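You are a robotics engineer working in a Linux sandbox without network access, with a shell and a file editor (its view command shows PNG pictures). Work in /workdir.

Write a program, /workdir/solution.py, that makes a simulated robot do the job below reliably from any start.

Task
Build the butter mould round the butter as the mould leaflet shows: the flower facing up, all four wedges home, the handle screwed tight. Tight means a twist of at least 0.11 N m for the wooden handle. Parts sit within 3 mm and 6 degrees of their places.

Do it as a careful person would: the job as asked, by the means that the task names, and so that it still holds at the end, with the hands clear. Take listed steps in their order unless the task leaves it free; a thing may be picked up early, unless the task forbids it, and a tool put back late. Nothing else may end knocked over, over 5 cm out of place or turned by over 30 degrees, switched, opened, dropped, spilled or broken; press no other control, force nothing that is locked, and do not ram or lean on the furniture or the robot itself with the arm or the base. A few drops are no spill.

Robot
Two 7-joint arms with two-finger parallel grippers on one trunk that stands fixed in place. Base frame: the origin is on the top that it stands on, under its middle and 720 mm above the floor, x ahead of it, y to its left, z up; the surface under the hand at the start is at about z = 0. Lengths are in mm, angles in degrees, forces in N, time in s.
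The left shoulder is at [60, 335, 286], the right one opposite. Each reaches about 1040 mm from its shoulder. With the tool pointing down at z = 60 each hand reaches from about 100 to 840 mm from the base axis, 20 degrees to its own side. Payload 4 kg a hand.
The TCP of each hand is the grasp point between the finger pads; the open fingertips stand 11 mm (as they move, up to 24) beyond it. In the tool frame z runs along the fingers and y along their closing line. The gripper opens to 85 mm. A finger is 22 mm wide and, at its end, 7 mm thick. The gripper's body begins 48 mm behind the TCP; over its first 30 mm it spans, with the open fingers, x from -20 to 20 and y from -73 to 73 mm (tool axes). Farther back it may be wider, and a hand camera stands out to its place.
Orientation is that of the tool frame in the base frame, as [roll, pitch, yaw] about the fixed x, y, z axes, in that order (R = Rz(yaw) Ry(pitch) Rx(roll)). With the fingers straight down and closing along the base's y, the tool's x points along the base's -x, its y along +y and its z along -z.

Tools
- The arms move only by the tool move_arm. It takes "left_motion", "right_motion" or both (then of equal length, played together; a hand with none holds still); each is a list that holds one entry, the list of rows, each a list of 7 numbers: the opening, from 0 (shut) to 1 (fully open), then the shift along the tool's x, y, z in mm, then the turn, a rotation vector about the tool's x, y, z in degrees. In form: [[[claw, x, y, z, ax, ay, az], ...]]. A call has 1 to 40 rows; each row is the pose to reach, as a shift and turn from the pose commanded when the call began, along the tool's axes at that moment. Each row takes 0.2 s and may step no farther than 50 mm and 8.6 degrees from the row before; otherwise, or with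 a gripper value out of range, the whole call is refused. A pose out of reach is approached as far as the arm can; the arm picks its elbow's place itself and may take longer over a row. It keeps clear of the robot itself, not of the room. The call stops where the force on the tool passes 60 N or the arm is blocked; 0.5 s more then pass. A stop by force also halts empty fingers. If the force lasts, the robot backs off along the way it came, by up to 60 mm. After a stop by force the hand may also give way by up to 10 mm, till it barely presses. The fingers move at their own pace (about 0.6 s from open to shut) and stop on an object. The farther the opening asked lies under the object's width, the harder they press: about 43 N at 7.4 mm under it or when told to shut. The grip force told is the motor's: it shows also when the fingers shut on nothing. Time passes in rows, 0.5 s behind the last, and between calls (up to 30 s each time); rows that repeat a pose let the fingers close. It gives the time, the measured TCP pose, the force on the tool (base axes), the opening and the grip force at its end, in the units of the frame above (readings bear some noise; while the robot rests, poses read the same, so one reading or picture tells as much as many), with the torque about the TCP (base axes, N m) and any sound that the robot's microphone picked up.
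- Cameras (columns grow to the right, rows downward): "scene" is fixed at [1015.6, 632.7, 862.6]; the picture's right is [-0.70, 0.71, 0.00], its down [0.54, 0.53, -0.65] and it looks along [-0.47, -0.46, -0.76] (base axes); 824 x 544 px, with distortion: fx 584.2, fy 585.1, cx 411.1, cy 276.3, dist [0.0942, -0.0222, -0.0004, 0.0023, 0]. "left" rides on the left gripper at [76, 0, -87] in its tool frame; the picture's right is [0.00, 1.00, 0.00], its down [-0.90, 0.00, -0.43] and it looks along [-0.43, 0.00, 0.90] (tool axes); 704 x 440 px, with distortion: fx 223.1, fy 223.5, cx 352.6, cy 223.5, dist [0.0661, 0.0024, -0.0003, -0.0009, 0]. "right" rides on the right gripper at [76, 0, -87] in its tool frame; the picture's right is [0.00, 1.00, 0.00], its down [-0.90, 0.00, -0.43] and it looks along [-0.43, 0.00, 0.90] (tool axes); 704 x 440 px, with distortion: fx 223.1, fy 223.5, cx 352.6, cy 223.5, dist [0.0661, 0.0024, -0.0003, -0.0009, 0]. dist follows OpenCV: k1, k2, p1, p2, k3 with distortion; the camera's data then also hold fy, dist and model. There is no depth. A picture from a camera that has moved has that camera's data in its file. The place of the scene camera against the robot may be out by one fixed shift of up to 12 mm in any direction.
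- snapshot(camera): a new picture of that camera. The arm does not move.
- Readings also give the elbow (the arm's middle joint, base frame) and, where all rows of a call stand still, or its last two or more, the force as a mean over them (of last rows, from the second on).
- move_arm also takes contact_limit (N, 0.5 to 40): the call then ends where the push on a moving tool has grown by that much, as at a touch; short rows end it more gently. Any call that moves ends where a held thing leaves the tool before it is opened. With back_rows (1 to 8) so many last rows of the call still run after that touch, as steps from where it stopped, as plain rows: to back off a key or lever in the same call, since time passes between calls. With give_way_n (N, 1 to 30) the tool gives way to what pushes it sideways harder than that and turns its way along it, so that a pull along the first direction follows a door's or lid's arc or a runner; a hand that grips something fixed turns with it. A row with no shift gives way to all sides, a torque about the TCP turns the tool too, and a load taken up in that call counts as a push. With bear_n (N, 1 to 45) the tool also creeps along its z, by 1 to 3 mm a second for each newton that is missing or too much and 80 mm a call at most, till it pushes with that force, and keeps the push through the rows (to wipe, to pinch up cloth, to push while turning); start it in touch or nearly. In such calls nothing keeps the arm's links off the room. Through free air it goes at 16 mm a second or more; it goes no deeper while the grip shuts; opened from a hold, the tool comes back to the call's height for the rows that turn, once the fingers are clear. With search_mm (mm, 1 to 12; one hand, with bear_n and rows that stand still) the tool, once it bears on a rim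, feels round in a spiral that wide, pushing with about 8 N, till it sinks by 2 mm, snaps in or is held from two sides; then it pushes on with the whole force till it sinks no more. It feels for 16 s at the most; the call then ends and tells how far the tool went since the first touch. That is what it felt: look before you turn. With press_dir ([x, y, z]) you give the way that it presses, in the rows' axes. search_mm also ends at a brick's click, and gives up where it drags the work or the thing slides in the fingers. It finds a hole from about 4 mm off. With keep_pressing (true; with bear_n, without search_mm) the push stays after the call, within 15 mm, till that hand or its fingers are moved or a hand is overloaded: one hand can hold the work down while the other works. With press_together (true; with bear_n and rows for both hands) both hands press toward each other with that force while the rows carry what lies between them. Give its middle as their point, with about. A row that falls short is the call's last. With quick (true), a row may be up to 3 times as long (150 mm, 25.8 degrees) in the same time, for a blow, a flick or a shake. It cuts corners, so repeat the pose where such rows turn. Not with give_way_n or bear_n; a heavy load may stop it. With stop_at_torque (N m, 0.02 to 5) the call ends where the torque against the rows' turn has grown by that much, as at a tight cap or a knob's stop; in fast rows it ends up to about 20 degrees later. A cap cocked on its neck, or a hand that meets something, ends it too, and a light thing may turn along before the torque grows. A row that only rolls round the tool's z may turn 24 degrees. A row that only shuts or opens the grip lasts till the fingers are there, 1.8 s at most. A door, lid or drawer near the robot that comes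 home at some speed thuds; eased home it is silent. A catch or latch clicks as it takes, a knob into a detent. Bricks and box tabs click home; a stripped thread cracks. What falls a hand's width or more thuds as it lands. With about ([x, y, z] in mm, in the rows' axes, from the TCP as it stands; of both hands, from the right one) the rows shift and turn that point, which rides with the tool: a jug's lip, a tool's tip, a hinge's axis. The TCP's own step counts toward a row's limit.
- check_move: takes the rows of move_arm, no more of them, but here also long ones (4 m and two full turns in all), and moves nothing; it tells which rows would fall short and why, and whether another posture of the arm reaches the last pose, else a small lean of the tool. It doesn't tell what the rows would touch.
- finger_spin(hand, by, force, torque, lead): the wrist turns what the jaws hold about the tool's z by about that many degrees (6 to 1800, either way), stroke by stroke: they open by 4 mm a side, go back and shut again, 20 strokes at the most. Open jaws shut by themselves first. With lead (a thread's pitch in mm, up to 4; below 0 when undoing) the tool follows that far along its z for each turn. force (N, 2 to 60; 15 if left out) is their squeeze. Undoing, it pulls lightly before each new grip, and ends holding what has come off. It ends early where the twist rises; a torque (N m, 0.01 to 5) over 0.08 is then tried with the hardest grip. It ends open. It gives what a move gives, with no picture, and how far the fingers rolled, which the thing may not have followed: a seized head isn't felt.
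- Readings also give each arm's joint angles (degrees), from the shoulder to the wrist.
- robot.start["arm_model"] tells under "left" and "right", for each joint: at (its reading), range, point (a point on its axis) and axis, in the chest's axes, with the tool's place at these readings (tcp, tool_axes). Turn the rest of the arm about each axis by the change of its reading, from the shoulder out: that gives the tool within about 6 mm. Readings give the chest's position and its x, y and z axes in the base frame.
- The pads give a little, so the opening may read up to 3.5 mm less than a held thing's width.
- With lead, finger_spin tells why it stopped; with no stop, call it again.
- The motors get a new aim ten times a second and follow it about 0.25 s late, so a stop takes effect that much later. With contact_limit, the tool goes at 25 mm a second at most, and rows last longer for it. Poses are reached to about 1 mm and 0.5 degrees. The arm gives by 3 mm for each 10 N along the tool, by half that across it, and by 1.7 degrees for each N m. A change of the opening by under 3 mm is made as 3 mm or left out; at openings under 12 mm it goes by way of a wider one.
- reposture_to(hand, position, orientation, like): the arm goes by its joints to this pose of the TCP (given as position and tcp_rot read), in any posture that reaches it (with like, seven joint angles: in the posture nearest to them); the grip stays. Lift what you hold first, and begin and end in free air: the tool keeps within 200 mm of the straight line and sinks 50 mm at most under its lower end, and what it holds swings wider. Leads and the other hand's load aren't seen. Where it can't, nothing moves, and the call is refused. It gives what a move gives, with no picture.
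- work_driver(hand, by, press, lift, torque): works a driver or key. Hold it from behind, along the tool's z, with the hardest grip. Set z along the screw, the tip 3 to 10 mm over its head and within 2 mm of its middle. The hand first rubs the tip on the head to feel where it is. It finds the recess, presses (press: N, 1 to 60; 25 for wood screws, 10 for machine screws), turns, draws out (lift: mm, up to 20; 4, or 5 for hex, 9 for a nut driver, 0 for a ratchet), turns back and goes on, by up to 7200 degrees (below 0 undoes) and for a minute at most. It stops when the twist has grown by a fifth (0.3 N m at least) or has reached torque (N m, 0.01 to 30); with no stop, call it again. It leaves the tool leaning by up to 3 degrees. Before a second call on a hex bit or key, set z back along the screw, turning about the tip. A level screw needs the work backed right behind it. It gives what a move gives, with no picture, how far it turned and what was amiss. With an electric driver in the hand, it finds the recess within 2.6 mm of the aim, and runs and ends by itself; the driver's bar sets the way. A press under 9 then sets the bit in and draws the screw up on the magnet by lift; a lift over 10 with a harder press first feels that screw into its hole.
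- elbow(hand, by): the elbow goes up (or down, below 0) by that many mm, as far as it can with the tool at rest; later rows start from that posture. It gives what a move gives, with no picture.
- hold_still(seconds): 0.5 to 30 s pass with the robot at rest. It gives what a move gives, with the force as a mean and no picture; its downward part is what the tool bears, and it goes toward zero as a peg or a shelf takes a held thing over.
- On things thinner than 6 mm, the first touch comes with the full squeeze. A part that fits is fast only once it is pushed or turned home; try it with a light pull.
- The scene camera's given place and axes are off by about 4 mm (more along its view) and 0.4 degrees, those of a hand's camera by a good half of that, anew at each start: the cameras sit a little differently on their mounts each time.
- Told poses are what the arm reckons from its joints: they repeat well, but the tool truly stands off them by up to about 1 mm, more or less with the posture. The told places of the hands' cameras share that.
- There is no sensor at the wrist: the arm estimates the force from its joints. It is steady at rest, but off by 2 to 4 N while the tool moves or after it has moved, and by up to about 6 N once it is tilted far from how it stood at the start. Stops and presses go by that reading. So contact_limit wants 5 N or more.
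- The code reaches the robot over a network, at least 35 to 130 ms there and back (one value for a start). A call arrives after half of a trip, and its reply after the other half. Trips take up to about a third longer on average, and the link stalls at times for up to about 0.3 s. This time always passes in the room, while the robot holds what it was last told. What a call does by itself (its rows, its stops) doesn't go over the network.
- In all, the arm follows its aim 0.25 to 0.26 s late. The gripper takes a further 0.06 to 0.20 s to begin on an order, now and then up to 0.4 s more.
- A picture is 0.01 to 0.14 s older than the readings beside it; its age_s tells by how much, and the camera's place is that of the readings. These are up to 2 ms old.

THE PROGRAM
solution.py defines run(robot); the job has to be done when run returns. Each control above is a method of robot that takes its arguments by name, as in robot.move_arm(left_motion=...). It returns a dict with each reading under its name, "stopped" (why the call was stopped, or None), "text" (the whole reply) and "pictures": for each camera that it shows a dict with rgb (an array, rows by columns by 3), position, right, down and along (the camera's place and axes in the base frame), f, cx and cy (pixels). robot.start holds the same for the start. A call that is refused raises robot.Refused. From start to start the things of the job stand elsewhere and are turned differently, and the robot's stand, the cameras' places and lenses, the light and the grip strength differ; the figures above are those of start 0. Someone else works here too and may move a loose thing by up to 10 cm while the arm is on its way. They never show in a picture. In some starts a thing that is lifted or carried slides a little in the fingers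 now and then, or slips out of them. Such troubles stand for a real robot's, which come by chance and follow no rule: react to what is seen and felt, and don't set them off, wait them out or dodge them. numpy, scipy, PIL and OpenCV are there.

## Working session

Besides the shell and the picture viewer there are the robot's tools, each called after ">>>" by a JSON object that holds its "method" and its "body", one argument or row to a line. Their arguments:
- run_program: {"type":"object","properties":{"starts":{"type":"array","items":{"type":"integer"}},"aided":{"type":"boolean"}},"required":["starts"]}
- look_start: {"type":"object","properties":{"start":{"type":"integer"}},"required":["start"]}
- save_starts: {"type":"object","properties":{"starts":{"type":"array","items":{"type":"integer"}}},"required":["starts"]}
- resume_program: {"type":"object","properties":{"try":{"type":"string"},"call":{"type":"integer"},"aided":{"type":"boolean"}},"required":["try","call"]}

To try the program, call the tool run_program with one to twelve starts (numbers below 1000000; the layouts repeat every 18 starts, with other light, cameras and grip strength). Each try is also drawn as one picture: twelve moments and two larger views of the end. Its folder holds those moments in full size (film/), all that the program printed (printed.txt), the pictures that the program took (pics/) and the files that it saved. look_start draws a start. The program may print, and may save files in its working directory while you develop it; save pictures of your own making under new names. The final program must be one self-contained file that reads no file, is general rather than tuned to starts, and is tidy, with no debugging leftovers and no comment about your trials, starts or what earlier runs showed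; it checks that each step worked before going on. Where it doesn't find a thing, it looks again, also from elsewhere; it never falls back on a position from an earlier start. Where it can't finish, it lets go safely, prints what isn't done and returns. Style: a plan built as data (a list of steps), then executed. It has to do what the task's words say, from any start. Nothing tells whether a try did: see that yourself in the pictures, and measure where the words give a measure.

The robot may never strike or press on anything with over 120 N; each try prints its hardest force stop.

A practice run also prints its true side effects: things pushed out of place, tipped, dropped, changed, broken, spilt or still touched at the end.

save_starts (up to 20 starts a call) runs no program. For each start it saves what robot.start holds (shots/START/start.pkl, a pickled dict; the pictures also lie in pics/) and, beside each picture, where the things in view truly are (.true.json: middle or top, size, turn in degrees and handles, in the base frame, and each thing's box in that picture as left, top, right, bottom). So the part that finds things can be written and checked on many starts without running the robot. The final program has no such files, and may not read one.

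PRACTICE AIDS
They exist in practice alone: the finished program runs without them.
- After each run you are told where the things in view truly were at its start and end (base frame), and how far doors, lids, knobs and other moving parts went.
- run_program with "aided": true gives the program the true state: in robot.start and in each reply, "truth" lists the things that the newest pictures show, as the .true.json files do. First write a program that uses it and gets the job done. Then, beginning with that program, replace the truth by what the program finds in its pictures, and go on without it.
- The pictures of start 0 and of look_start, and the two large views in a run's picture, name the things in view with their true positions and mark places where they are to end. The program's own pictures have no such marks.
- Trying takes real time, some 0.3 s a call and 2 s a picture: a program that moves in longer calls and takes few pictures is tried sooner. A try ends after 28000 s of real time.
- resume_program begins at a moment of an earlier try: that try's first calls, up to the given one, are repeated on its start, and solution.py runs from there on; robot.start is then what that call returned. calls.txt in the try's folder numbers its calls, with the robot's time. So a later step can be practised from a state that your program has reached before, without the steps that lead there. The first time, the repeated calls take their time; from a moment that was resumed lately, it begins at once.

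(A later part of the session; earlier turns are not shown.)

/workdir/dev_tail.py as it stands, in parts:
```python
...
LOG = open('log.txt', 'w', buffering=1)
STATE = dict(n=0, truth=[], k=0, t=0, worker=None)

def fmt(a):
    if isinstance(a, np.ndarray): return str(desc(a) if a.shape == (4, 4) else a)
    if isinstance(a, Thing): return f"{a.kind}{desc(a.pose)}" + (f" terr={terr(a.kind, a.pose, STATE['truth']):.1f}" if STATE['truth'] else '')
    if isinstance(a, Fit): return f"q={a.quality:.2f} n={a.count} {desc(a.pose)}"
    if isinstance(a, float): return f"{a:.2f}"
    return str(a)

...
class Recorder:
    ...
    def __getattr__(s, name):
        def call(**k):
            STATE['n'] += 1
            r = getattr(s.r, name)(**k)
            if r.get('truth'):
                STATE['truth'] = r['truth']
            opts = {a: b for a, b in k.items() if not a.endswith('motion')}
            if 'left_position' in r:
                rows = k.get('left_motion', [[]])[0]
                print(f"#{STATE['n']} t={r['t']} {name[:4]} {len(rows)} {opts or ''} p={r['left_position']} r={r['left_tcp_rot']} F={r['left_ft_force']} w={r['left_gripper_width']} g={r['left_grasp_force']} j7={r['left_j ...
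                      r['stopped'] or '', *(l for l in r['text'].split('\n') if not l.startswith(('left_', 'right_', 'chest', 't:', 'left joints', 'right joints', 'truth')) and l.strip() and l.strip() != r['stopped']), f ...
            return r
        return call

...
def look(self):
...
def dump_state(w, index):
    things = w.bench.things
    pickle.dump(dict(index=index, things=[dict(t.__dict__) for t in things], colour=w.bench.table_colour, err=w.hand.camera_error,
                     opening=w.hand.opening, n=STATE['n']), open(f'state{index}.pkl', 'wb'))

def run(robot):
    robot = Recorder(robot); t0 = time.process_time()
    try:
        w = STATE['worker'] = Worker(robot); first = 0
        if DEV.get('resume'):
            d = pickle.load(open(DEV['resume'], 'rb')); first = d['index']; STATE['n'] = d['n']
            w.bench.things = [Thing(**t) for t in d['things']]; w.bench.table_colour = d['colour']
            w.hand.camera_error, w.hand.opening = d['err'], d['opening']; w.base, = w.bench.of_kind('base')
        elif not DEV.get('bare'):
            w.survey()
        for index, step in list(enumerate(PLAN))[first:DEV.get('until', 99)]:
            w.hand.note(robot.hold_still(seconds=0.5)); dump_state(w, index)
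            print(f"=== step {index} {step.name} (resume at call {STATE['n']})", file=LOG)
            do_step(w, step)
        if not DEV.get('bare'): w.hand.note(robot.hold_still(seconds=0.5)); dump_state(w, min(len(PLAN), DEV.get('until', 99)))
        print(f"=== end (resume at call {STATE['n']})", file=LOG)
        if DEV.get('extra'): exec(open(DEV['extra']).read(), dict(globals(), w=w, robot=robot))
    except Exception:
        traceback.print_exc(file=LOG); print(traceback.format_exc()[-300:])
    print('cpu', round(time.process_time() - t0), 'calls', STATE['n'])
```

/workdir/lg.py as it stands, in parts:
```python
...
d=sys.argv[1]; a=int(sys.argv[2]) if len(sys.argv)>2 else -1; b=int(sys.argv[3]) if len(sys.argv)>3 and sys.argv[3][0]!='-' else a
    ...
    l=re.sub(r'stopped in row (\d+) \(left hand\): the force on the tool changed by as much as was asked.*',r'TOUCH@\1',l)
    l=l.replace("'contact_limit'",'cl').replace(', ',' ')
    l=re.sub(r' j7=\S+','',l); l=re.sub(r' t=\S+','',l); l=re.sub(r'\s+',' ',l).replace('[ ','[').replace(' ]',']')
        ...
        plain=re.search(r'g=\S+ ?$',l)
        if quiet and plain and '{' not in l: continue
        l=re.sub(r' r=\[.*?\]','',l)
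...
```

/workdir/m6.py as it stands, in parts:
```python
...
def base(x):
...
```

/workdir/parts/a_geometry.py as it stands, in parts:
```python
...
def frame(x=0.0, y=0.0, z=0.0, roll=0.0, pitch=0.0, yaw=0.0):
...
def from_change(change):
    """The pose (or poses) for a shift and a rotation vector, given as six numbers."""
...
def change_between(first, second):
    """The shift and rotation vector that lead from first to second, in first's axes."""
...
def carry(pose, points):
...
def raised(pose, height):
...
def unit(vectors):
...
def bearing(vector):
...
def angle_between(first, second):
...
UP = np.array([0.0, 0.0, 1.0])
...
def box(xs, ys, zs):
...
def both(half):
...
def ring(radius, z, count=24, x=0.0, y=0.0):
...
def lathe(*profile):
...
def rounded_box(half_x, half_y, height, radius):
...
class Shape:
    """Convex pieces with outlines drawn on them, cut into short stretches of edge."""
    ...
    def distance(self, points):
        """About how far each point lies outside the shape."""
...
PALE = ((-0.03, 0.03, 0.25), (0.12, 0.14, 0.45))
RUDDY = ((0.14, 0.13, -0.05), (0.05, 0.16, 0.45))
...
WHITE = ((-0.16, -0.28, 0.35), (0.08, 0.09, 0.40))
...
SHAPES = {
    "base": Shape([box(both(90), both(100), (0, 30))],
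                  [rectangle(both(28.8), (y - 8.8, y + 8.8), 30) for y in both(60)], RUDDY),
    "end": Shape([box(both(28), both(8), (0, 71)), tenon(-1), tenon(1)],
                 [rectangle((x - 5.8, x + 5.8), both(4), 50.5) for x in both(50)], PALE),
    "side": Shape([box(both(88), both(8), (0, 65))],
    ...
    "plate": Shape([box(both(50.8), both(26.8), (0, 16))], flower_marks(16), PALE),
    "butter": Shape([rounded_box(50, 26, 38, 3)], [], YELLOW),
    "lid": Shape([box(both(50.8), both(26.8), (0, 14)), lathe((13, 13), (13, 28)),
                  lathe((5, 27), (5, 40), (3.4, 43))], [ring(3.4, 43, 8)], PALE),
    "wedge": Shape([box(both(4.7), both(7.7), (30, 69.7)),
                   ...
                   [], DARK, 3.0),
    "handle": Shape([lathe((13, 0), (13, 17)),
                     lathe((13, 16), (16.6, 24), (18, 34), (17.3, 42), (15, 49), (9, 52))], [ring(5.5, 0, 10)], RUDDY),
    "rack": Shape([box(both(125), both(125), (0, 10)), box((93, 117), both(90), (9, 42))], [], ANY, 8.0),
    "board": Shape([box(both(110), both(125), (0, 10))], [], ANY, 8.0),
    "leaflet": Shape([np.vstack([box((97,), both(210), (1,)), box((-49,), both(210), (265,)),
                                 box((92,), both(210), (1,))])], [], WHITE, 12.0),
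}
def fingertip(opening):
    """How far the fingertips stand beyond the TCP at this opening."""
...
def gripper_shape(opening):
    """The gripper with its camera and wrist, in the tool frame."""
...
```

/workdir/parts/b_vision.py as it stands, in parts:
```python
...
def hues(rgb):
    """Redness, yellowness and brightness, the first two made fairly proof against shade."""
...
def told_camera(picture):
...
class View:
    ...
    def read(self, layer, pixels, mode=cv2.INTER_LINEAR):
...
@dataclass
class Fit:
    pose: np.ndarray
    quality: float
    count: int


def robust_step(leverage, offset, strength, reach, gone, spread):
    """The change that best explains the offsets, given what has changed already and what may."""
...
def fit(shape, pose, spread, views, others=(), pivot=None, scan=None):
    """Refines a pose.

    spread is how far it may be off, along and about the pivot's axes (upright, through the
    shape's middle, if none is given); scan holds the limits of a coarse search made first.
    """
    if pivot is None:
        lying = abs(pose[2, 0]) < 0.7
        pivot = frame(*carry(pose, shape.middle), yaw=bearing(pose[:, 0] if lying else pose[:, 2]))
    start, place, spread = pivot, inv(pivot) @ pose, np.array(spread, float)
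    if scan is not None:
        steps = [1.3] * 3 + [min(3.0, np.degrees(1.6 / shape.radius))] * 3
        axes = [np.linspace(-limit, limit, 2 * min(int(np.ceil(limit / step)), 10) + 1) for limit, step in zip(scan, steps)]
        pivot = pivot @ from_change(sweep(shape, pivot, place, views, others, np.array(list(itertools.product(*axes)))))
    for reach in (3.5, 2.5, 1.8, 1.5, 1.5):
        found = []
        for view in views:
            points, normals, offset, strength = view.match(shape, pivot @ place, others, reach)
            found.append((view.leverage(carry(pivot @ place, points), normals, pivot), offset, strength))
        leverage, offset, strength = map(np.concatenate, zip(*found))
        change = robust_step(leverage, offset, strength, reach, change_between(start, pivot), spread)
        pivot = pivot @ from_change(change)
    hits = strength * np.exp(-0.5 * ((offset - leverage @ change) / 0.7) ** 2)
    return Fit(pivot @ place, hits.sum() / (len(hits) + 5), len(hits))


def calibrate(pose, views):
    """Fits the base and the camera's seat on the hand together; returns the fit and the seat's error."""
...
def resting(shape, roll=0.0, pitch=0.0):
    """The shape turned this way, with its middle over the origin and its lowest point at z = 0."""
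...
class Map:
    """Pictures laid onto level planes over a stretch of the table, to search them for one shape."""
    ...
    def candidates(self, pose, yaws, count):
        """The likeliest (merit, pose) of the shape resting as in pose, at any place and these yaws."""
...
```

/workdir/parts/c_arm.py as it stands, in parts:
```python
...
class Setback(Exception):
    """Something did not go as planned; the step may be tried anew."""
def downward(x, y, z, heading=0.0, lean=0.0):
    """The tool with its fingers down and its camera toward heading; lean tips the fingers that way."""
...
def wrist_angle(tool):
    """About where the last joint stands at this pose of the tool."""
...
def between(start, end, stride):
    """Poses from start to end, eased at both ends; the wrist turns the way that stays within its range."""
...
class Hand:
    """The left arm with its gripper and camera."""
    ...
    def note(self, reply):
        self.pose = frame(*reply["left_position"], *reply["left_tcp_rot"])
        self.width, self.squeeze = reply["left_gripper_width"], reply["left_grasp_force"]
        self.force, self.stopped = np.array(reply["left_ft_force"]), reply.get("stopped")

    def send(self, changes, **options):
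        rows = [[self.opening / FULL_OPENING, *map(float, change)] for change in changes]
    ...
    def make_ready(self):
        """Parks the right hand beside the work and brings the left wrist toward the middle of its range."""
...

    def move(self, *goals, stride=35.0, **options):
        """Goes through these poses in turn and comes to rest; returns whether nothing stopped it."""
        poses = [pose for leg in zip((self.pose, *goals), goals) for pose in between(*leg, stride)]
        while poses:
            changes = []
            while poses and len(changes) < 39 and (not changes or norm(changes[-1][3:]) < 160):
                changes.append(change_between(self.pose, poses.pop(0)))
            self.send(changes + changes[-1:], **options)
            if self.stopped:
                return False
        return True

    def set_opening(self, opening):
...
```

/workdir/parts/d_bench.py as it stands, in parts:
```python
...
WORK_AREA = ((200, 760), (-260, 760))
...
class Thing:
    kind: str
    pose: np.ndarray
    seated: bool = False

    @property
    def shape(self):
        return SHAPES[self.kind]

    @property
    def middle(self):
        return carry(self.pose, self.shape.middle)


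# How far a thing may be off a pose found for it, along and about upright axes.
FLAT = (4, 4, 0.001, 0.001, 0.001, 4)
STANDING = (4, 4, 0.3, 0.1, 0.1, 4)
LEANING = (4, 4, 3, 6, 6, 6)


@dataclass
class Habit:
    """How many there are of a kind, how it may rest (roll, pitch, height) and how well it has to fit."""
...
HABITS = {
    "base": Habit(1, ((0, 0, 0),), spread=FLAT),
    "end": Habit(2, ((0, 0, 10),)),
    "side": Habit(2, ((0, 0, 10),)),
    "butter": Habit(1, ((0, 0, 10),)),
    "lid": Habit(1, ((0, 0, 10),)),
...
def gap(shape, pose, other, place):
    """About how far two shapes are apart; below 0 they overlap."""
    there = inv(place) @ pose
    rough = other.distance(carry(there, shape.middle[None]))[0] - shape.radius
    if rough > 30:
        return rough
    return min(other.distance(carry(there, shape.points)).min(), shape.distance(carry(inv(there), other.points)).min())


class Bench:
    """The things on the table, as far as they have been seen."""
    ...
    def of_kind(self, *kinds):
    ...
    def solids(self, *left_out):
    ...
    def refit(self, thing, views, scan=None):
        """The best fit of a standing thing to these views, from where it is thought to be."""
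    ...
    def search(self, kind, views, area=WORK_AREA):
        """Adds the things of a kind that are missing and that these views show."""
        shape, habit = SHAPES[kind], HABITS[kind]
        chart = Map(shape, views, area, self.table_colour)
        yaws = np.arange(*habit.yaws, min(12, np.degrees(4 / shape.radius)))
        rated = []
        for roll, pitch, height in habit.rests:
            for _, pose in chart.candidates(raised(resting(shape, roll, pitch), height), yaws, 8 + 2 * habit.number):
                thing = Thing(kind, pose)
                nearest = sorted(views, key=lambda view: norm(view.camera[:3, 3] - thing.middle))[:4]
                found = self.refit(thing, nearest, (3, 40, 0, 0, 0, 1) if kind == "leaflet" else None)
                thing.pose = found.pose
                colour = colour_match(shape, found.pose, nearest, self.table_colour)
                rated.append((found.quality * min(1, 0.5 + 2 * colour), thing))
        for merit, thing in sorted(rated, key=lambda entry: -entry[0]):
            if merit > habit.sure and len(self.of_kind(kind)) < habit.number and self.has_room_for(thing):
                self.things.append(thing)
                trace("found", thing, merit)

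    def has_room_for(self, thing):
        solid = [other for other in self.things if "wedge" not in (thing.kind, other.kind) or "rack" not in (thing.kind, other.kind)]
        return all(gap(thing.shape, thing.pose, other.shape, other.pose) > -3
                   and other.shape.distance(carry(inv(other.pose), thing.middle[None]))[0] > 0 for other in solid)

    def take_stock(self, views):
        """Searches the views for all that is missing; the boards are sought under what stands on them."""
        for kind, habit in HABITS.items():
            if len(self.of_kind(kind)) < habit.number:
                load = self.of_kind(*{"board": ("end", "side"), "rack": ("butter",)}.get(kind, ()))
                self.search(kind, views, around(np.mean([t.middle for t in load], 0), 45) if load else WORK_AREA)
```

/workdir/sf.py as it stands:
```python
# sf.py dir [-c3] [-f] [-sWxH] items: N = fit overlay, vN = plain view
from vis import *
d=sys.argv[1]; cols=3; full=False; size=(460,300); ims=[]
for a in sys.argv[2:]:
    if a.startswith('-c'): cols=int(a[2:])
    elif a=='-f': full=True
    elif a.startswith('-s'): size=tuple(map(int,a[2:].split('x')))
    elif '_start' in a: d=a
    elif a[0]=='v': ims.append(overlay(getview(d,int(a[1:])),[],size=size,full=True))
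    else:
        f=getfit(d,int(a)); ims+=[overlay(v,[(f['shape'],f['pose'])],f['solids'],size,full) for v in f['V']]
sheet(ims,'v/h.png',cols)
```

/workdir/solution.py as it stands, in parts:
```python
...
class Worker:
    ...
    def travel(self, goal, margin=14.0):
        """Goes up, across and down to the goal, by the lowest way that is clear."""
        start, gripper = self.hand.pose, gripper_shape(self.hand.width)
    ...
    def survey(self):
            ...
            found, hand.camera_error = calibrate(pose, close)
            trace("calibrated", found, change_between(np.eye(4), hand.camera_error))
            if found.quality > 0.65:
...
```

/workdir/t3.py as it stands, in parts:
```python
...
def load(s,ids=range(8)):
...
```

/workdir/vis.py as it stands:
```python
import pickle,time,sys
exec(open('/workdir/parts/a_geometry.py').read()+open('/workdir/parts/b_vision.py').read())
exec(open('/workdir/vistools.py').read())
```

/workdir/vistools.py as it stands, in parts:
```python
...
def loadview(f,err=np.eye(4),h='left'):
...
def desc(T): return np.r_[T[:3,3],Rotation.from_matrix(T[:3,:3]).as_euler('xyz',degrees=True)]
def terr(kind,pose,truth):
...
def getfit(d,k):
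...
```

View /workdir/v/h.png

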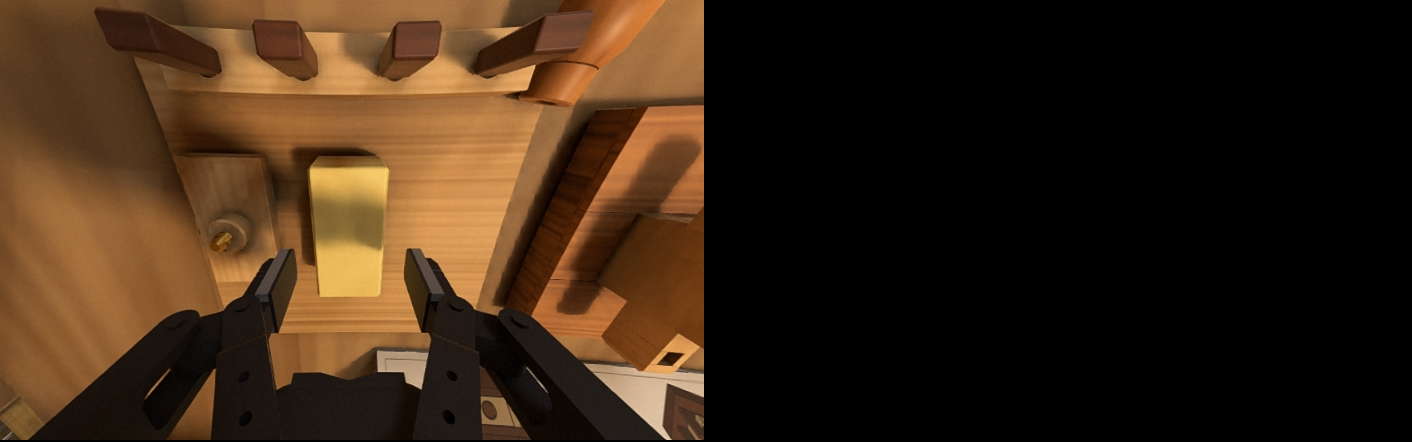

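```bash
cd /workdir; cat > t7.py <<'E'
from vis import *
def tune(make,p0,steps,cases,names):
    def score(p,show=False):
        sh=make(*p); Q=[]
        for f,spread,z in cases:
            pose=f['pose'].copy()
            if z is not None: pose[2,3]=z
            r=fit(sh,pose,spread,f['V'],f['solids']); Q.append((r.quality*(r.count+5),r.count))
            if show: print('  ',round(r.quality,2),r.count,desc(r.pose))
        Q=np.array(Q); return Q[:,0].sum()/Q[:,1].sum()
    p=np.array(p0,float); best=score(p); print('start',best)
    for scale in (1,1,.5,.5):
        for i in range(len(p)):
            for sg in (1,-1):
                while steps[i]:
                    q=p.copy(); q[i]+=sg*steps[i]*scale; s=score(q)
                    if s>best+.001: p,best=q,s
                    else: break
    print(dict(zip(names,p.round(2).tolist())),best); score(p,True)
FL=(2,2,.001,.01,.01,2)
k=sys.argv[1]
if k=='butter':
    cases=[(getfit('011_start0',1),FL,10),(getfit('011_start0',6),FL,46),(getfit('011_start0',4),(2,2,2,.3,.3,2),None)]
    tune(lambda a,b,h,r:Shape([rounded_box(a,b,h,r)]),(50,26,38,3),(.4,.4,.4,.6),cases,'a b h r'.split())
if k=='lid':
    cases=[(getfit('012_start0',19),FL,10),(getfit('012_start0',24),FL,84),(getfit('012_start0',22),(2,2,2,.3,.3,2),None),(getfit('012_start0',32),FL,84)]
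    tune(lambda a,b,h,R,H,r,t,c:Shape([box(both(a),both(b),(0,h)),lathe((R,13),(R,H)),lathe((r,27),(r,t-3),(c,t))],[ring(c,t,8)]),(50.8,26.8,14,13,28,5,43,3.4),(.2,.2,.3,.3,.4,.3,.4,.4),cases,'a b h R H r t c'.split())
if k=='handle':
    L=(2,2,2,3,3,3)
    cases=[(getfit('012_start0',i),L,None) for i in (25,26,27,28,29,33)]+[(getfit('012_start0',30),FL,10)]
    tune(lambda r0,z0,r1,r2,r3,r4,r5,z5,r6,z6,rh:Shape([lathe((r0,0),(r0,z0+1)),lathe((r1,z0),(r2,24),(r3,33),(r4,42),(r5,z5),(r6,z6))],[ring(rh,0,10)]),(13,16,13,16.6,18,17.3,15,49,9,52,5.5),(.3,.5,.4,.4,.3,.4,.5,.6,1,.5,.3),cases,'r0 z0 r1 r2 r3 r4 r5 z5 r6 z6 rh'.split())
E
python3 t7.py butter & python3 t7.py lid > v/lid.txt; wait; cat v/lid.txt; python3 t7.py handle;  python3 sf.py 012_start0 -c4 -s350x260 011_start0 1 4 012_start0 19 26 28 29 30 33 2
```

```text
start 0.6707358946682325
{'a': 49.6, 'b': 26.0, 'h': 38.0, 'r': 3.0} 0.7096163525691238
   0.66 165 [508.73 459.6   10.     0.07   0.     1.97]
   0.71 146 [498.9  200.24  46.    -1.18  -1.43 -89.47]
   0.68 55 [500.1  200.17  98.65   0.19  -0.64 -90.32]
start 0.7507076267195318
{'a': 50.8, 'b': 26.9, 'h': 14.75, 'R': 13.0, 'H': 28.4, 'r': 5.0, 't': 42.6, 'c': 3.0} 0.8013747971427388
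   0.76 234 [506.01 544.74  10.    -0.03   0.04   1.9 ]
   0.81 230 [501.24 200.67  84.     0.04  -0.14 -90.14]
   0.73 106 [500.2  200.36  98.61   0.29  -0.05 -90.07]
   0.79 87 [500.56 200.99  84.    -0.18  -0.04 -90.34]
start 0.7266859621093056
{'r0': 13.0, 'z0': 15.5, 'r1': 13.0, 'r2': 17.0, 'r3': 17.7, 'r4': 17.7, 'r5': 15.0, 'z5': 48.4, 'r6': 6.0, 'z6': 52.0, 'rh': 5.2} 0.7857860323837024
   0.73 174 [593.11 351.06  25.06 -40.38  86.33 -52.13]
   0.82 50 [502.18 453.49  41.02  -4.91  82.22  87.66]
   0.69 109 [500.18 454.79  26.75 -47.31  87.64  44.29]
   0.82 62 [499.97 454.96  23.89  -4.85  87.21  86.42]
   0.71 61 [500.96 483.69  23.98  -0.49  -3.17  90.17]
   0.8 51 [500.42 201.66 133.22   0.09  -0.66  -0.58]
   0.7 74 [498.42 479.48  10.     0.17   0.86   0.55]
```

View /workdir/v/h.png

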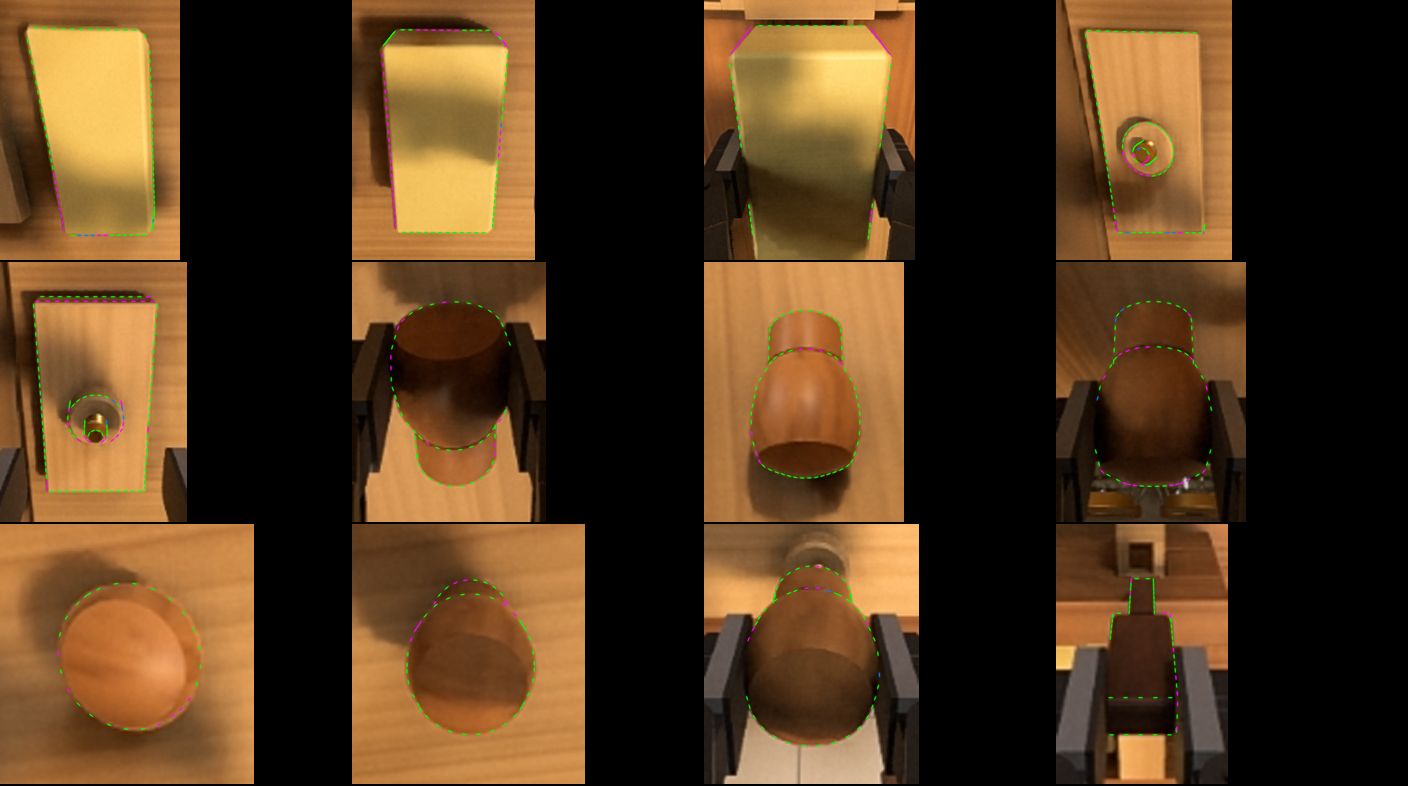

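```bash
cd /workdir; python3 - <<'E'
p='parts/a_geometry.py'; s=open(p).read()
s=s.replace("rounded_box(50, 26, 38, 3)","rounded_box(49.7, 26, 38, 3)")
s=s.replace('''Shape([box(both(50.8), both(26.8), (0, 14)), lathe((13, 13), (13, 28)),
                  lathe((5, 27), (5, 40), (3.4, 43))], [ring(3.4, 43, 8)], PALE)''','''Shape([box(both(50.8), both(26.9), (0, 14.6)), lathe((13, 13), (13, 28.3)),
                  lathe((5, 27), (5, 39.8), (3.1, 42.8))], [ring(3.1, 42.8, 8)], PALE)''')
a=s.index('    "handle": Shape('); b=s.index('    "rack": Shape(')
s=s[:a]+'''    "handle": Shape([lathe((13, 0), (13, 16.5)),
                     lathe((13, 15.6), (16.9, 24), (17.9, 33), (17.5, 42), (15, 48.5), (6.5, 52))],
                    [ring(5.2, 0, 10), ring(15, 48.5)], RUDDY),
'''+s[b:]
s=s.replace('''    "leaflet": Shape([np.vstack([box((97,), both(210), (1,)), box((-49,), both(210), (265,)),
                                 box((92,), both(210), (1,))])], [], WHITE, 12.0),''','''    "leaflet": Shape([np.vstack([box((92, 97), both(210), (0,)), box((-49,), both(210), (265,))])], [], WHITE, 12.0),''')
open(p,'w').write(s)

p='parts/b_vision.py'; s=open(p).read()
s=s.replace('''class Fit:
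    pose: np.ndarray
    quality: float
    count: int
''','''class Fit:
    """A pose, and the share of the shape's edges that were met: in all views, and in the last one."""
    pose: np.ndarray
    quality: float
    latest: float
    count: int
''')
s=s.replace('''    return Fit(pivot @ place, hits.sum() / (len(hits) + 5), len(hits))''','''    latest = hits[len(hits) - len(found[-1][1]):]
    return Fit(pivot @ place, hits.sum() / (len(hits) + 5), latest.sum() / (len(latest) + 5), len(hits))''')
open(p,'w').write(s)

p='parts/c_arm.py'; s=open(p).read()
a=s.index('    def move(self'); b=s.index('        while poses:')
s=s[:a]+'''    def move(self, *legs, **options):
        """Follows legs of (pose, mm a row) and comes to rest; returns whether nothing stopped it."""
        poses = []
        for goal, stride in legs:
            poses += between(poses[-1] if poses else self.pose, goal, stride)
'''+s[b:]
s=s.replace("        self.force, self.stopped = np.array(reply[\"left_ft_force\"]), reply.get(\"stopped\")\n","        self.force, self.stopped = np.array(reply[\"left_ft_force\"]), reply.get(\"stopped\")\n        return reply\n")
open(p,'w').write(s)

p='parts/d_bench.py'; s=open(p).read()
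a=s.index('    def has_room_for'); b=s.index('    def take_stock')
s=s[:a]+'''    def has_room_for(self, thing):
        """Whether a thing could be there, given the others; only wedges reach into another thing, the rack."""
        for other in self.things:
            if {thing.kind, other.kind} != {"wedge", "rack"} and (
                    gap(thing.shape, thing.pose, other.shape, other.pose) < -3
                    or other.kind == thing.kind and norm(other.middle - thing.middle) < 9):
                return False
        return True

'''+s[b:]
s=s.replace('''    return min(other.distance(carry(there, shape.points)).min(), shape.distance(carry(inv(there), other.points)).min())''','''    return min(other.distance(carry(there, shape.points)).min(),
               shape.distance(carry(inv(there), other.points)).min())''')
open(p,'w').write(s)
E
cat > parts/e_work.py <<'E'


# ---------------------------------------------------------------- handling the parts

HALF_TURN = frame(yaw=180)
FAST, STEADY, SLOW, CREEP = 38.0, 22.0, 5.0, 1.5       # mm a row


@dataclass
class Grip:
    """The fingertips' pose on a part, its width there, and the openings to come with and to hold by."""
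    tips: np.ndarray
    width: float
    open: float
    shut: float = 0.0
    shifts: tuple = (0,)

    def tool(self):
        return self.tips @ frame(z=-fingertip(self.width))


GRIPS = {
    "end": Grip(downward(0, 0, 39), 16, 42),
    "side": Grip(downward(0, 0, 35), 16, 42, shifts=(0, 20, -20)),
    "plate": Grip(downward(0, 0, 3), 54, 76, shifts=(0, 12, -12, 22, -22)),
    "butter": Grip(downward(0, 0, 8), 52, 74, 49.9),
    "wedge": Grip(downward(0, 0, 54.5), 16, 32),
    "lid": Grip(downward(0, 0, 16), 26, 50),
    "handle": Grip(downward(0, 0, 22), 35.5, 60),
}
SIDE_TOP_GRIP = Grip(downward(0, 0, 56.5), 16, 30)
LYING_HANDLE_GRIP = Grip(frame(z=34, pitch=-90) @ downward(0, 0, -10), 35.5, 58, shifts=(0, 5, -5))
TURNING_HANDLE_GRIP = Grip(frame(z=34, pitch=-38) @ downward(0, 0, -9), 35.5, 58)

SURVEY = [(480, 580, 230, 90), (500, 380, 230, 90), (510, 170, 230, 90), (510, -30, 220, 90),
          (510, -60, 200, 0), (560, 200, 220, 0), (580, 480, 220, 0), (400, 560, 230, 0)]
CLOSE_LOOKS = [(200, 0), (135, 90), (135, 0), (135, -90)]


class Worker:
    def __init__(self, robot):
        self.hand, self.bench = Hand(robot), Bench()
        self.held = self.grip = self.base = None

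    # ---- getting about

    def clearance(self, tool, opening=None, *left_out):
        gripper = gripper_shape(round(self.hand.width if opening is None else opening))
        room = self.bench.clearance(gripper, tool, self.held, *left_out)
        if self.held:
            room = min(room, self.bench.clearance(self.held.shape, tool @ self.grip, self.held))
        return min(room, carry(tool, gripper.corners)[:, 2].min())

    def go(self, *legs, touch=None):
        """Moves the hand and what it holds; with touch it ends at a push of so many N. Returns whether it got there."""
        hand, width = self.hand, self.hand.width
        arrived = hand.move(*legs, **({"contact_limit": touch} if touch else {}))
        if self.held:
            self.held.pose = hand.pose @ self.grip
            if hand.width < width - 3 or hand.squeeze < 0.7:
                raise Setback(f"the {self.held.kind} has slipped out of the fingers")
        if not arrived and not touch:
            raise Setback(f"the arm was stopped: {hand.stopped}")
        return arrived

    def bring(self, *legs, touch=None):
        """Like go, with poses of the held thing."""
        return self.go(*((pose @ inv(self.grip), stride) for pose, stride in legs), touch=touch)

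    def travel(self, goal):
        """Goes up, across and down to the goal, by the lowest way that is clear."""
        start, opening = self.hand.pose, max(self.hand.width, self.hand.opening)
        for height in np.arange(min(start[2, 3], goal[2, 3]), 420, 10):
            first, last = (raised(pose, max(0, height - pose[2, 3])) for pose in (start, goal))
            if all(self.clearance(pose, opening) > 14 for pose in between(first, last, 25)[::-1]):
                break
        legs = [(pose, STEADY if self.held else FAST) for pose in (first, last, goal)]
        self.go(*(leg for leg, before in zip(legs, (start, first, last)) if not np.allclose(leg[0], before)), legs[-1])

    def look_from(self, pose):
        while self.clearance(pose, self.hand.opening) < 15:
            pose = raised(pose, 8)
        self.travel(pose)
        return self.hand.look()

    # ---- finding things

    def survey(self):
        hand, bench = self.hand, self.bench
        hand.make_ready()
        views = [self.look_from(downward(*place)) for place in SURVEY]
        bench.table_colour = np.median(np.vstack([hues(v.image[::8, ::8])[v.free[::8, ::8] > 0.9] for v in views]), 0)
        shape = SHAPES["base"]
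        for _, pose in Map(shape, views, WORK_AREA, bench.table_colour).candidates(resting(shape), np.arange(-90, 90, 2), 3):
            close = [self.look_from(downward(*pose[:2, 3], z, heading)) for z, heading in CLOSE_LOOKS]
            found, hand.camera_error = calibrate(pose, close)
            trace("calibrated", found, change_between(np.eye(4), hand.camera_error))
            if found.quality > 0.65:
                break
        self.base = Thing("base", found.pose)
        bench.things.append(self.base)
        for view in views:
            view.camera = told_camera(view.picture) @ hand.camera_error
        bench.take_stock(views + close[3:])

    # ---- picking up

    def choose_grip(self, thing, grip, flips):
        """The tool's pose and opening for this grip, varied as little as needed to keep clear of other things."""
        options = []
        for opening, back, shift, flip in itertools.product((grip.open, grip.width + 9), (0, 3, 6), grip.shifts, flips):
            tool = thing.pose @ grip.tool() @ frame(x=shift, z=-back, yaw=flip)
            wrist = abs(wrist_angle(tool))
            options.append((back + abs(shift) / 8 + 2 * (opening < grip.open) + wrist / 100 + 60 * (wrist > 155), tool, opening))
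        best = None
        for cost, tool, opening in sorted(options, key=lambda option: option[0]):
            if best is None or cost < best[0]:
                room = min(self.clearance(tool @ frame(z=-back), width, thing)
                           for back, width in ((0, opening), (0, grip.width), (20, opening)))
                cost += 8 * max(0, 2.5 - room)
                if best is None or cost < best[0]:
                    best = cost, tool, opening
        trace("grip", thing, best[0], best[2], best[1])
        return best[1:]

    def pick(self, thing, grip, flips=(0, 180)):
        hand = self.hand
        for _ in range(3):
            tool, hand.opening = self.choose_grip(thing, grip, flips)
            back = fingertip(grip.width) + 20 - carry(inv(tool) @ thing.pose, thing.shape.corners)[:, 2].min()
            ready = tool @ frame(z=-back)
            beside = downward(*thing.middle[:2], ready[2, 3] + 25, bearing(tool[:3, 1]) + 90) @ frame(-55, 35)
            views = [self.look_from(beside), self.look_from(ready)]
            found = self.bench.refit(thing, views, (5, 5, 0, 0, 0, 6))
            trace("inspect", thing, found, views)
            if min(found.quality, found.latest + 0.1) < HABITS[thing.kind].sure:
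                raise Setback(f"the {thing.kind} is not where it was")
            moved = norm(carry(found.pose, thing.shape.middle) - thing.middle)
            thing.move_to(found.pose)
            if moved < 6:
                break
        tool, hand.opening = self.choose_grip(thing, grip, [min(flips, key=lambda flip: angle_between(
            (thing.pose @ grip.tool() @ frame(yaw=flip))[:3, 1], tool[:3, 1]))])
        self.go((tool @ frame(z=-back), STEADY))
        self.grasp(thing, grip, tool)
        self.go((raised(hand.pose, 35 if thing.kind == "wedge" else 12), 10))

    def grasp(self, thing, grip, tool):
        """Goes in along the fingers and shuts them."""
        hand = self.hand
        self.go((tool, SLOW), touch=8)
        if change_between(tool, hand.pose)[2] < -4:
            raise Setback(f"the fingers met something on their way to the {thing.kind}")
        hand.set_opening(grip.shut)
        if grip.shut:
            self.firm_up(grip)
        if not -3.6 < hand.width - grip.width < 2:
            raise Setback(f"the fingers missed the {thing.kind}")
        tool = tool @ from_change(change_between(tool, hand.pose) * [1, 0, 1, 0, 1, 0])
        if (inv(tool) @ thing.pose)[1, 1] > 0.7 and thing.pose[2, 2] > 0.7:
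            thing.pose = thing.pose @ HALF_TURN
        self.held, self.grip = thing, inv(tool) @ thing.pose

    def firm_up(self, grip):
        """Shuts the fingers anew, a little farther each time, till they hold a soft thing with a few N."""
        hand, opening = self.hand, grip.shut
        for _ in range(6):
            hand.send(np.zeros((2, 6)))
            if hand.squeeze > 1.9:
                return
            opening -= 0.2 if hand.squeeze > 1.0 else 0.5
            hand.set_opening(grip.width + 6)
            hand.set_opening(opening)

    def let_go(self, room=14, back=40):
        hand, thing, self.held = self.hand, self.held, None
        hand.set_opening(hand.width + room)
        self.go((hand.pose @ frame(z=-back), 15))
        return thing

    # ---- looking at the work

    def see_held(self, view):
        """Updates how the held thing sits in the fingers; it may have slid."""
        thing, pose = self.held, view.tool @ self.grip
        pivot, others = view.tool @ frame(z=fingertip(self.hand.width) - 10), self.bench.solids(thing)
        found = fit(thing.shape, pose, (0.5, 0.3, 0.6, 0.2, 0.3, 0.4), [view], others, pivot)
        slid = fit(thing.shape, pose, (3, 0.5, 3, 0.5, 3, 2), [view], others, pivot, (8, 0, 12, 0, 12, 0))
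        trace("held", thing, found, [view], slid.quality, change_between(pivot, slid.pose @ inv(pose) @ pivot))
        if slid.quality > found.quality + 0.06:
            found = slid
        if found.quality < 0.4:
            raise Setback(f"the {thing.kind} does not sit in the fingers as it should")
        self.grip, thing.pose = inv(view.tool) @ found.pose, found.pose

    def see_mould(self, view, *kinds):
        """Updates the places of the base and of the seated parts of these kinds."""
        found = fit(self.base.shape, self.base.pose, (2, 2, 0.2, 0.03, 0.03, 1), [view], self.bench.solids(self.base))
        trace("base", self.base, found, [view])
        if found.quality < 0.5:
            raise Setback("the base is not where it was")
        shift = found.pose @ inv(self.base.pose)
        for thing in self.bench.things:
            if thing.seated or thing is self.base:
                thing.pose = shift @ thing.pose
        for thing in self.bench.of_kind(*kinds):
            if thing.seated:
                found = fit(thing.shape, thing.pose, (0.3, 0.3, 0.1, 0.1, 0.1, 0.3), [view], self.bench.solids(thing))
                trace("base:host", thing, found, [view], change_between(thing.pose, found.pose))
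                if found.quality > 0.55:
                    thing.pose = found.pose

    def seat_of(self, step):
        """Where a part belongs; it shares the play of the ends in their slots, or that of the lid."""
        seat = self.base.pose @ step.seat
        hosts = [thing for thing in self.bench.of_kind(step.host) if thing.seated]
        weights = np.array([1 / norm(host.middle[:2] - seat[:2, 3]).clip(1) ** 4 for host in hosts])
        for host, weight in zip(hosts, weights / weights.sum()):
            seat[:2, 3] += weight * (host.pose - self.base.pose @ host.seated.seat)[:2, 3]
        return seat

    def line_up(self, step, far, near):
        """Brings the held part before its seat, looking from the far place and then from the near one."""
        self.travel(self.seat_of(step) @ far @ inv(self.grip))
        for _ in range(4):
            view = self.hand.look()
            self.see_held(view)
            self.see_mould(view, step.host)
            goal = self.seat_of(step) @ near
            if norm(change_between(goal, self.held.pose)) < 2:
                break
            self.bring((goal, 8))
        return self.seat_of(step)

    def confirm(self, thing, step):
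        """Looks whether a part that was let go sits in its seat."""
        seat, thing.seated = self.seat_of(step), None
        views = [self.look_from(self.hand.pose @ frame(-45, 35, -5))]
        found = fit(thing.shape, seat, (2, 2, 1.5, 1, 1, 2), views, self.bench.solids(thing))
        off = change_between(seat, found.pose)
        trace("confirm", thing, found, views, off)
        thing.pose = found.pose
        if found.quality < 0.5 or norm(off[:3]) > 2.5 or norm(off[3:]) > 5:
            raise Setback(f"the {step.name} does not sit in its place")
        thing.seated = step

    # ---- the ways in which parts are fitted

    def sink(self, step, last):
        """Lowers the held part into its seat until it is no more than last above it."""
        for attempt in range(3):
            seat = self.line_up(step, frame(z=step.entry + 16), frame(z=step.entry + 4))
            trace("lined", change_between(seat, self.held.pose))
            self.bring((raised(seat, step.entry + 2), 2), (raised(seat, step.entry - 4), CREEP),
                       (raised(seat, min(step.entry - 4, 3)), SLOW), (raised(seat, -1), CREEP), touch=6)
            trace("down", change_between(seat, self.held.pose))
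            if self.held.pose[2, 3] - seat[2, 3] < last:
                return
            self.bring((raised(seat, step.entry + 8), SLOW))
        raise Setback(f"the {step.name} does not go into its place")

    def lower(self, step):
        self.sink(step, 2)
        self.confirm(self.let_go(), step)

    def slide(self, step):
        """Stands a side on the base, slides it onto the tenons, and takes it by its top edge to push it home."""
        out = np.sign(step.seat[0, 3])
        seat = self.line_up(step, frame(y=out * 52, z=18), frame(y=out * 44, z=4))
        self.bring((seat @ frame(y=out * 44, z=-3), CREEP), touch=5)
        trace("touched", change_between(seat, self.held.pose))
        self.grip = inv(self.hand.pose) @ raised(self.held.pose, seat[2, 3] - self.held.pose[2, 3])
        self.bring((seat @ frame(y=out * 41, z=0.5), CREEP), (seat @ frame(y=out * 33, z=0.5), CREEP),
                   (seat @ frame(y=out * 20, z=0.5), 3), touch=6)
        off = change_between(seat, self.held.pose)
        trace("slid", off)
        if abs(off[1]) > 23:
            raise Setback(f"the {step.name} does not go onto the tenons")
        thing = self.let_go(7, 32)
        tool = thing.pose @ SIDE_TOP_GRIP.tool()
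        self.hand.opening = SIDE_TOP_GRIP.open
        self.go((raised(tool, 11), SLOW))
        self.grasp(thing, SIDE_TOP_GRIP, tool)
        self.bring((seat @ frame(y=out * 3, z=0.3), 4), (seat @ frame(y=-out * 0.7, z=0.3), CREEP), touch=6)
        trace("home", change_between(seat, thing.pose))
        self.confirm(self.let_go(7, 30), step)

    def screw(self, step):
        hand = self.hand
        self.sink(step, 11)
        self.held = None
        for _ in range(4):
            reply = hand.note(hand.robot.finger_spin(hand="left", by=1080, lead=2, torque=0.15))
            if reply["fingers rolled"] < 1000:
                break

    def set_down(self, pose):
        self.travel(raised(pose, 16) @ inv(self.grip))
        self.see_held(self.hand.look())
        self.bring((raised(pose, 4), SLOW), (raised(pose, -3), CREEP), touch=6)
        thing = self.let_go(20)
        thing.pose = pose

    def stand_up(self, handle):
        rack, = self.bench.of_kind("rack")
        place = frame(*carry(rack.pose, np.array([-20, 20, 10])), yaw=90)
        self.pick(handle, LYING_HANDLE_GRIP)
        self.set_down(place @ resting(handle.shape, 0, 86))
        self.pick(handle, TURNING_HANDLE_GRIP, (180,))
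        self.set_down(place)


@dataclass
class Step:
    name: str
    kind: str
    seat: np.ndarray
    entry: float
    fitting: object
    host: str = "end"


PLAN = [
    *(Step("end", "end", frame(0, y, 24), 6, Worker.lower, None) for y in (60, -60)),
    Step("plate", "plate", frame(0, 0, 30, yaw=-90), 65, Worker.lower),
    Step("butter", "butter", frame(0, 0, 46, yaw=-90), 49, Worker.lower),
    *(Step("side", "side", frame(x, 0, 30, yaw=-90), 0, Worker.slide) for x in (36, -36)),
    *(Step("wedge", "wedge", frame(x, y, 44.5), 30, Worker.lower) for x in (50, -50) for y in (60, -60)),
    Step("lid", "lid", frame(0, 0, 84, yaw=-90), 11, Worker.lower),
    Step("handle", "handle", frame(0, 0, 112), 15, Worker.screw, "lid"),
]


def do_step(worker, step):
    loose = [thing for thing in worker.bench.of_kind(step.kind) if not thing.seated]
    thing = min(loose, key=lambda thing: norm(thing.middle - worker.base.middle))
    if thing.kind == "handle" and thing.pose[2, 2] < 0.7:
        worker.stand_up(thing)
    worker.pick(thing, GRIPS[thing.kind])
    step.fitting(worker, step)


def run(robot):
    worker = Worker(robot)
    worker.survey()
    for step in PLAN:
        do_step(worker, step)
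E
python3 - <<'E'
p='/workdir/parts/d_bench.py'; s=open(p).read()
s=s.replace("    seated: bool = False\n","    seated: object = None\n")
s=s.replace('''        return carry(self.pose, self.shape.middle)
''','''        return carry(self.pose, self.shape.middle)

    def move_to(self, pose):
        """Takes this pose; that of the round handle is rolled about its axis so that its y lies level."""
        if self.kind == "handle":
            axis = pose[:3, 2]
            level = unit(np.cross(UP, axis) if abs(axis[2]) < 0.9 else np.cross(axis, self.pose[:3, 0]))
            pose = pose.copy()
            pose[:3, :2] = np.c_[np.cross(level, axis), level]
        self.pose = pose
''',1)
s=s.replace("                thing.pose = found.pose\n                colour","                thing.move_to(found.pose)\n                colour")
open(p,'w').write(s)
p='/workdir/dev_tail.py'; s=open(p).read()
s=s.replace('''f"q={a.quality:.2f} n=''','''f"q={a.quality:.2f} l={100*a.latest:.0f} n=''')
s=s.replace("things=[dict(t.__dict__) for t in things]","things=[dict(t.__dict__, seated=next((i for i, st in enumerate(PLAN) if st is t.seated), None)) for t in things]")
s=s.replace("[Thing(**t) for t in d['things']]","[Thing(**dict(t, seated=None if t['seated'] is None else PLAN[t['seated']])) for t in d['things']]")
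s=s.replace("""                rows = k.get('left_motion', [[]])[0]
""","""                rows = k.get('left_motion', [[]])[0]
                now = frame(*r['left_position'], *r['left_tcp_rot'])
                if rows and 'pose' in STATE: print(STATE['n'], int(bool(r['stopped'])), norm(rows[-1][1:4]), *(now - STATE['pose'] @ from_change(rows[-1][1:]))[:3, 3].round(2), file=RES)
                STATE['pose'] = now
""").replace("STATE = dict","RES = open('residuals.txt', 'w', buffering=1)\nSTATE = dict")
s=s.replace("""    except Exception:
        traceback.print_exc(file=LOG); print(traceback.format_exc()[-300:])
""","""    except Setback as e:
        print('SETBACK', e, file=LOG); print('SETBACK', e)
        w.hand.look(); w.held = None; w.hand.set_opening(85); w.hand.move((raised(w.hand.pose, 100), 20))
        p = w.hand.pose[:2, 3].copy()
        for a in (0, -90): w.look_from(downward(*p, 200, a))
    except Exception:
        traceback.print_exc(file=LOG); print(traceback.format_exc()[-300:])
""")
open(p,'w').write(s)
s=open('/workdir/lg.py').read().replace("if quiet and plain and '{' not in l: continue","if quiet and plain and ('{' not in l or 'cl: 8' in l): continue")
open('/workdir/lg.py','w').write(s)
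E
cat > x3.py <<'E'
h=w.hand
for T in (0.15,0.2,0.3,0.45):
    r=h.note(robot.finger_spin(hand='left',by=90,lead=2,torque=T)); v=h.look()
    print([(x['name'],x['centre'],x['yaw']) for x in STATE['truth'] if x['name'] in('wooden handle','mould lid','mould base')],r['left_wrist_torque'],file=LOG)
h.move((raised(h.pose,60),20))
E
cat > sim_offline.py <<'E'
# offline check of take_stock and grip choice on saved survey views
exec(''.join(open(f'/workdir/parts/{n}').read() for n in sorted(__import__('os').listdir('/workdir/parts')) if n.endswith('.py')))
exec(open('/workdir/vistools.py').read())
HE=pickle.load(open('he.pkl','rb'))
def trace(tag,*a):
    if tag=='found': print(f' {a[0].kind[:4]}:{a[1]:.2f}/{terr(a[0].kind,a[0].pose,truth):.0f}',end='')
    if tag=='grip': print(f' [{a[0].kind[:4]} c={a[1]:.1f} o={a[2]:.0f}]',end='')
for s in map(int,sys.argv[1:]):
    err=from_change([HE[s][f'he{i}'] for i in range(6)]); t0=time.process_time()
    V=[loadview(f'runs/005_start{s}/s{i}.pkl',err) for i in (0,1,2,3,4,5,6,7,9)]; truth=pickle.load(open(f'runs/005_start{s}/truth.pkl','rb'))
    class R: start=pickle.load(open(f'shots/{s}/start.pkl','rb'))
    w=Worker(R); b=w.bench; b.table_colour=np.median(np.vstack([hues(v.image[::8,::8])[v.free[::8,::8]>.9] for v in V]),0)
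    print(s,end=''); b.take_stock(V); print('  n=',len(b.things),round(time.process_time()-t0))
    for t in b.of_kind('plate','butter','lid','handle'): w.choose_grip(t,LYING_HANDLE_GRIP if t.kind=='handle' else GRIPS[t.kind],(0,180))
    print()
E
python3 sim_offline.py 0 1 2 3 > v/a.txt & python3 sim_offline.py 4 5 6 7 8 > v/b.txt; wait; cat v/a.txt v/b.txt
```

```text
0 base:0.85/1 end:0.87/1 end:0.84/1 side:0.83/1 side:0.82/1 butt:0.82/1 lid:0.77/1 wedg:0.66/0 wedg:0.65/0 wedg:0.65/1 wedg:0.58/0 boar:0.58/1 rack:0.65/2 leaf:0.74/20 plat:0.86/1 hand:0.79/1  n= 16 38
 [butt c=0.1 o=74] [lid c=0.2 o=50] [plat c=0.5 o=76] [hand c=0.8 o=58]
1 base:0.82/0 end:0.84/1 side:0.86/1 side:0.84/1 butt:0.85/0 lid:0.75/0 wedg:0.71/0 wedg:0.63/0 wedg:0.61/0 wedg:0.45/1 boar:0.57/1 rack:0.43/3 leaf:0.77/20 plat:0.89/1 hand:0.52/11  n= 15 37
 [butt c=0.2 o=74] [lid c=0.3 o=50] [plat c=0.8 o=76] [hand c=20.7 o=58]
2 base:0.77/0 end:0.63/0 side:0.71/1 butt:0.84/1 lid:0.68/1 wedg:0.67/1 wedg:0.56/1 wedg:0.49/1 wedg:0.47/1 boar:0.41/2 leaf:0.73/21 plat:0.72/1 hand:0.54/1  n= 13 37
 [butt c=0.1 o=74] [lid c=0.2 o=50] [plat c=0.3 o=76] [hand c=0.7 o=58]
3 base:0.77/1 side:0.82/1 butt:0.83/2 lid:0.72/1 wedg:0.68/1 wedg:0.67/1 wedg:0.63/1 wedg:0.61/1 boar:0.46/42 rack:0.44/33 leaf:0.79/19 plat:0.80/1 hand:0.66/1  n= 13 36
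 [butt c=0.1 o=74] [lid c=0.2 o=50] [plat c=0.1 o=76] [hand c=0.6 o=58]
4 base:0.82/1 end:0.74/1 end:0.73/1 side:0.80/1 side:0.76/0 butt:0.83/1 lid:0.73/106 wedg:0.66/1 wedg:0.62/0 wedg:0.58/1 wedg:0.56/1 boar:0.57/0 rack:0.64/1 leaf:0.69/21 plat:0.89/1 hand:0.62/1  n= 16 38
 [butt c=0.2 o=74] [lid c=3.6 o=50] [plat c=20.3 o=76] [hand c=6.4 o=58]
5 base:0.81/1 end:0.79/1 side:0.81/1 side:0.74/0 butt:0.80/1 lid:0.75/0 wedg:0.70/1 wedg:0.59/1 wedg:0.58/1 wedg:0.38/2 boar:0.60/1 rack:0.64/1 leaf:0.75/21 plat:0.82/1 hand:0.72/1  n= 15 38
 [butt c=0.2 o=74] [lid c=0.3 o=50] [plat c=0.8 o=76] [hand c=110.2 o=44]
6 base:0.86/0 side:0.67/2 butt:0.79/1 lid:0.75/0 wedg:0.70/0 wedg:0.68/0 wedg:0.61/0 wedg:0.57/0 boar:0.52/2 rack:0.48/5 leaf:0.85/20 plat:0.85/1 hand:0.65/1  n= 13 37
 [butt c=0.2 o=74] [lid c=0.2 o=50] [plat c=2.0 o=63] [hand c=0.4 o=58]
7 base:0.80/1 end:0.71/2 side:0.68/4 side:0.57/4 butt:0.69/2 lid:0.67/1 wedg:0.61/1 wedg:0.59/1 wedg:0.57/1 wedg:0.51/1 boar:0.52/2 rack:0.40/8 leaf:0.72/999 plat:0.80/2 hand:0.77/2  n= 15 36
 [butt c=0.1 o=74] [lid c=0.2 o=50] [plat c=3.0 o=76] [hand c=0.6 o=58]
8 base:0.80/0 side:0.77/1 side:0.60/1 butt:0.82/1 lid:0.76/0 wedg:0.67/0 wedg:0.64/0 wedg:0.61/0 wedg:0.60/1 rack:0.68/1 leaf:0.75/21 plat:0.86/1 hand:0.59/1  n= 13 35
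 [butt c=0.1 o=74] [lid c=0.2 o=50] [plat c=2.2 o=76] [hand c=0.3 o=58]
```

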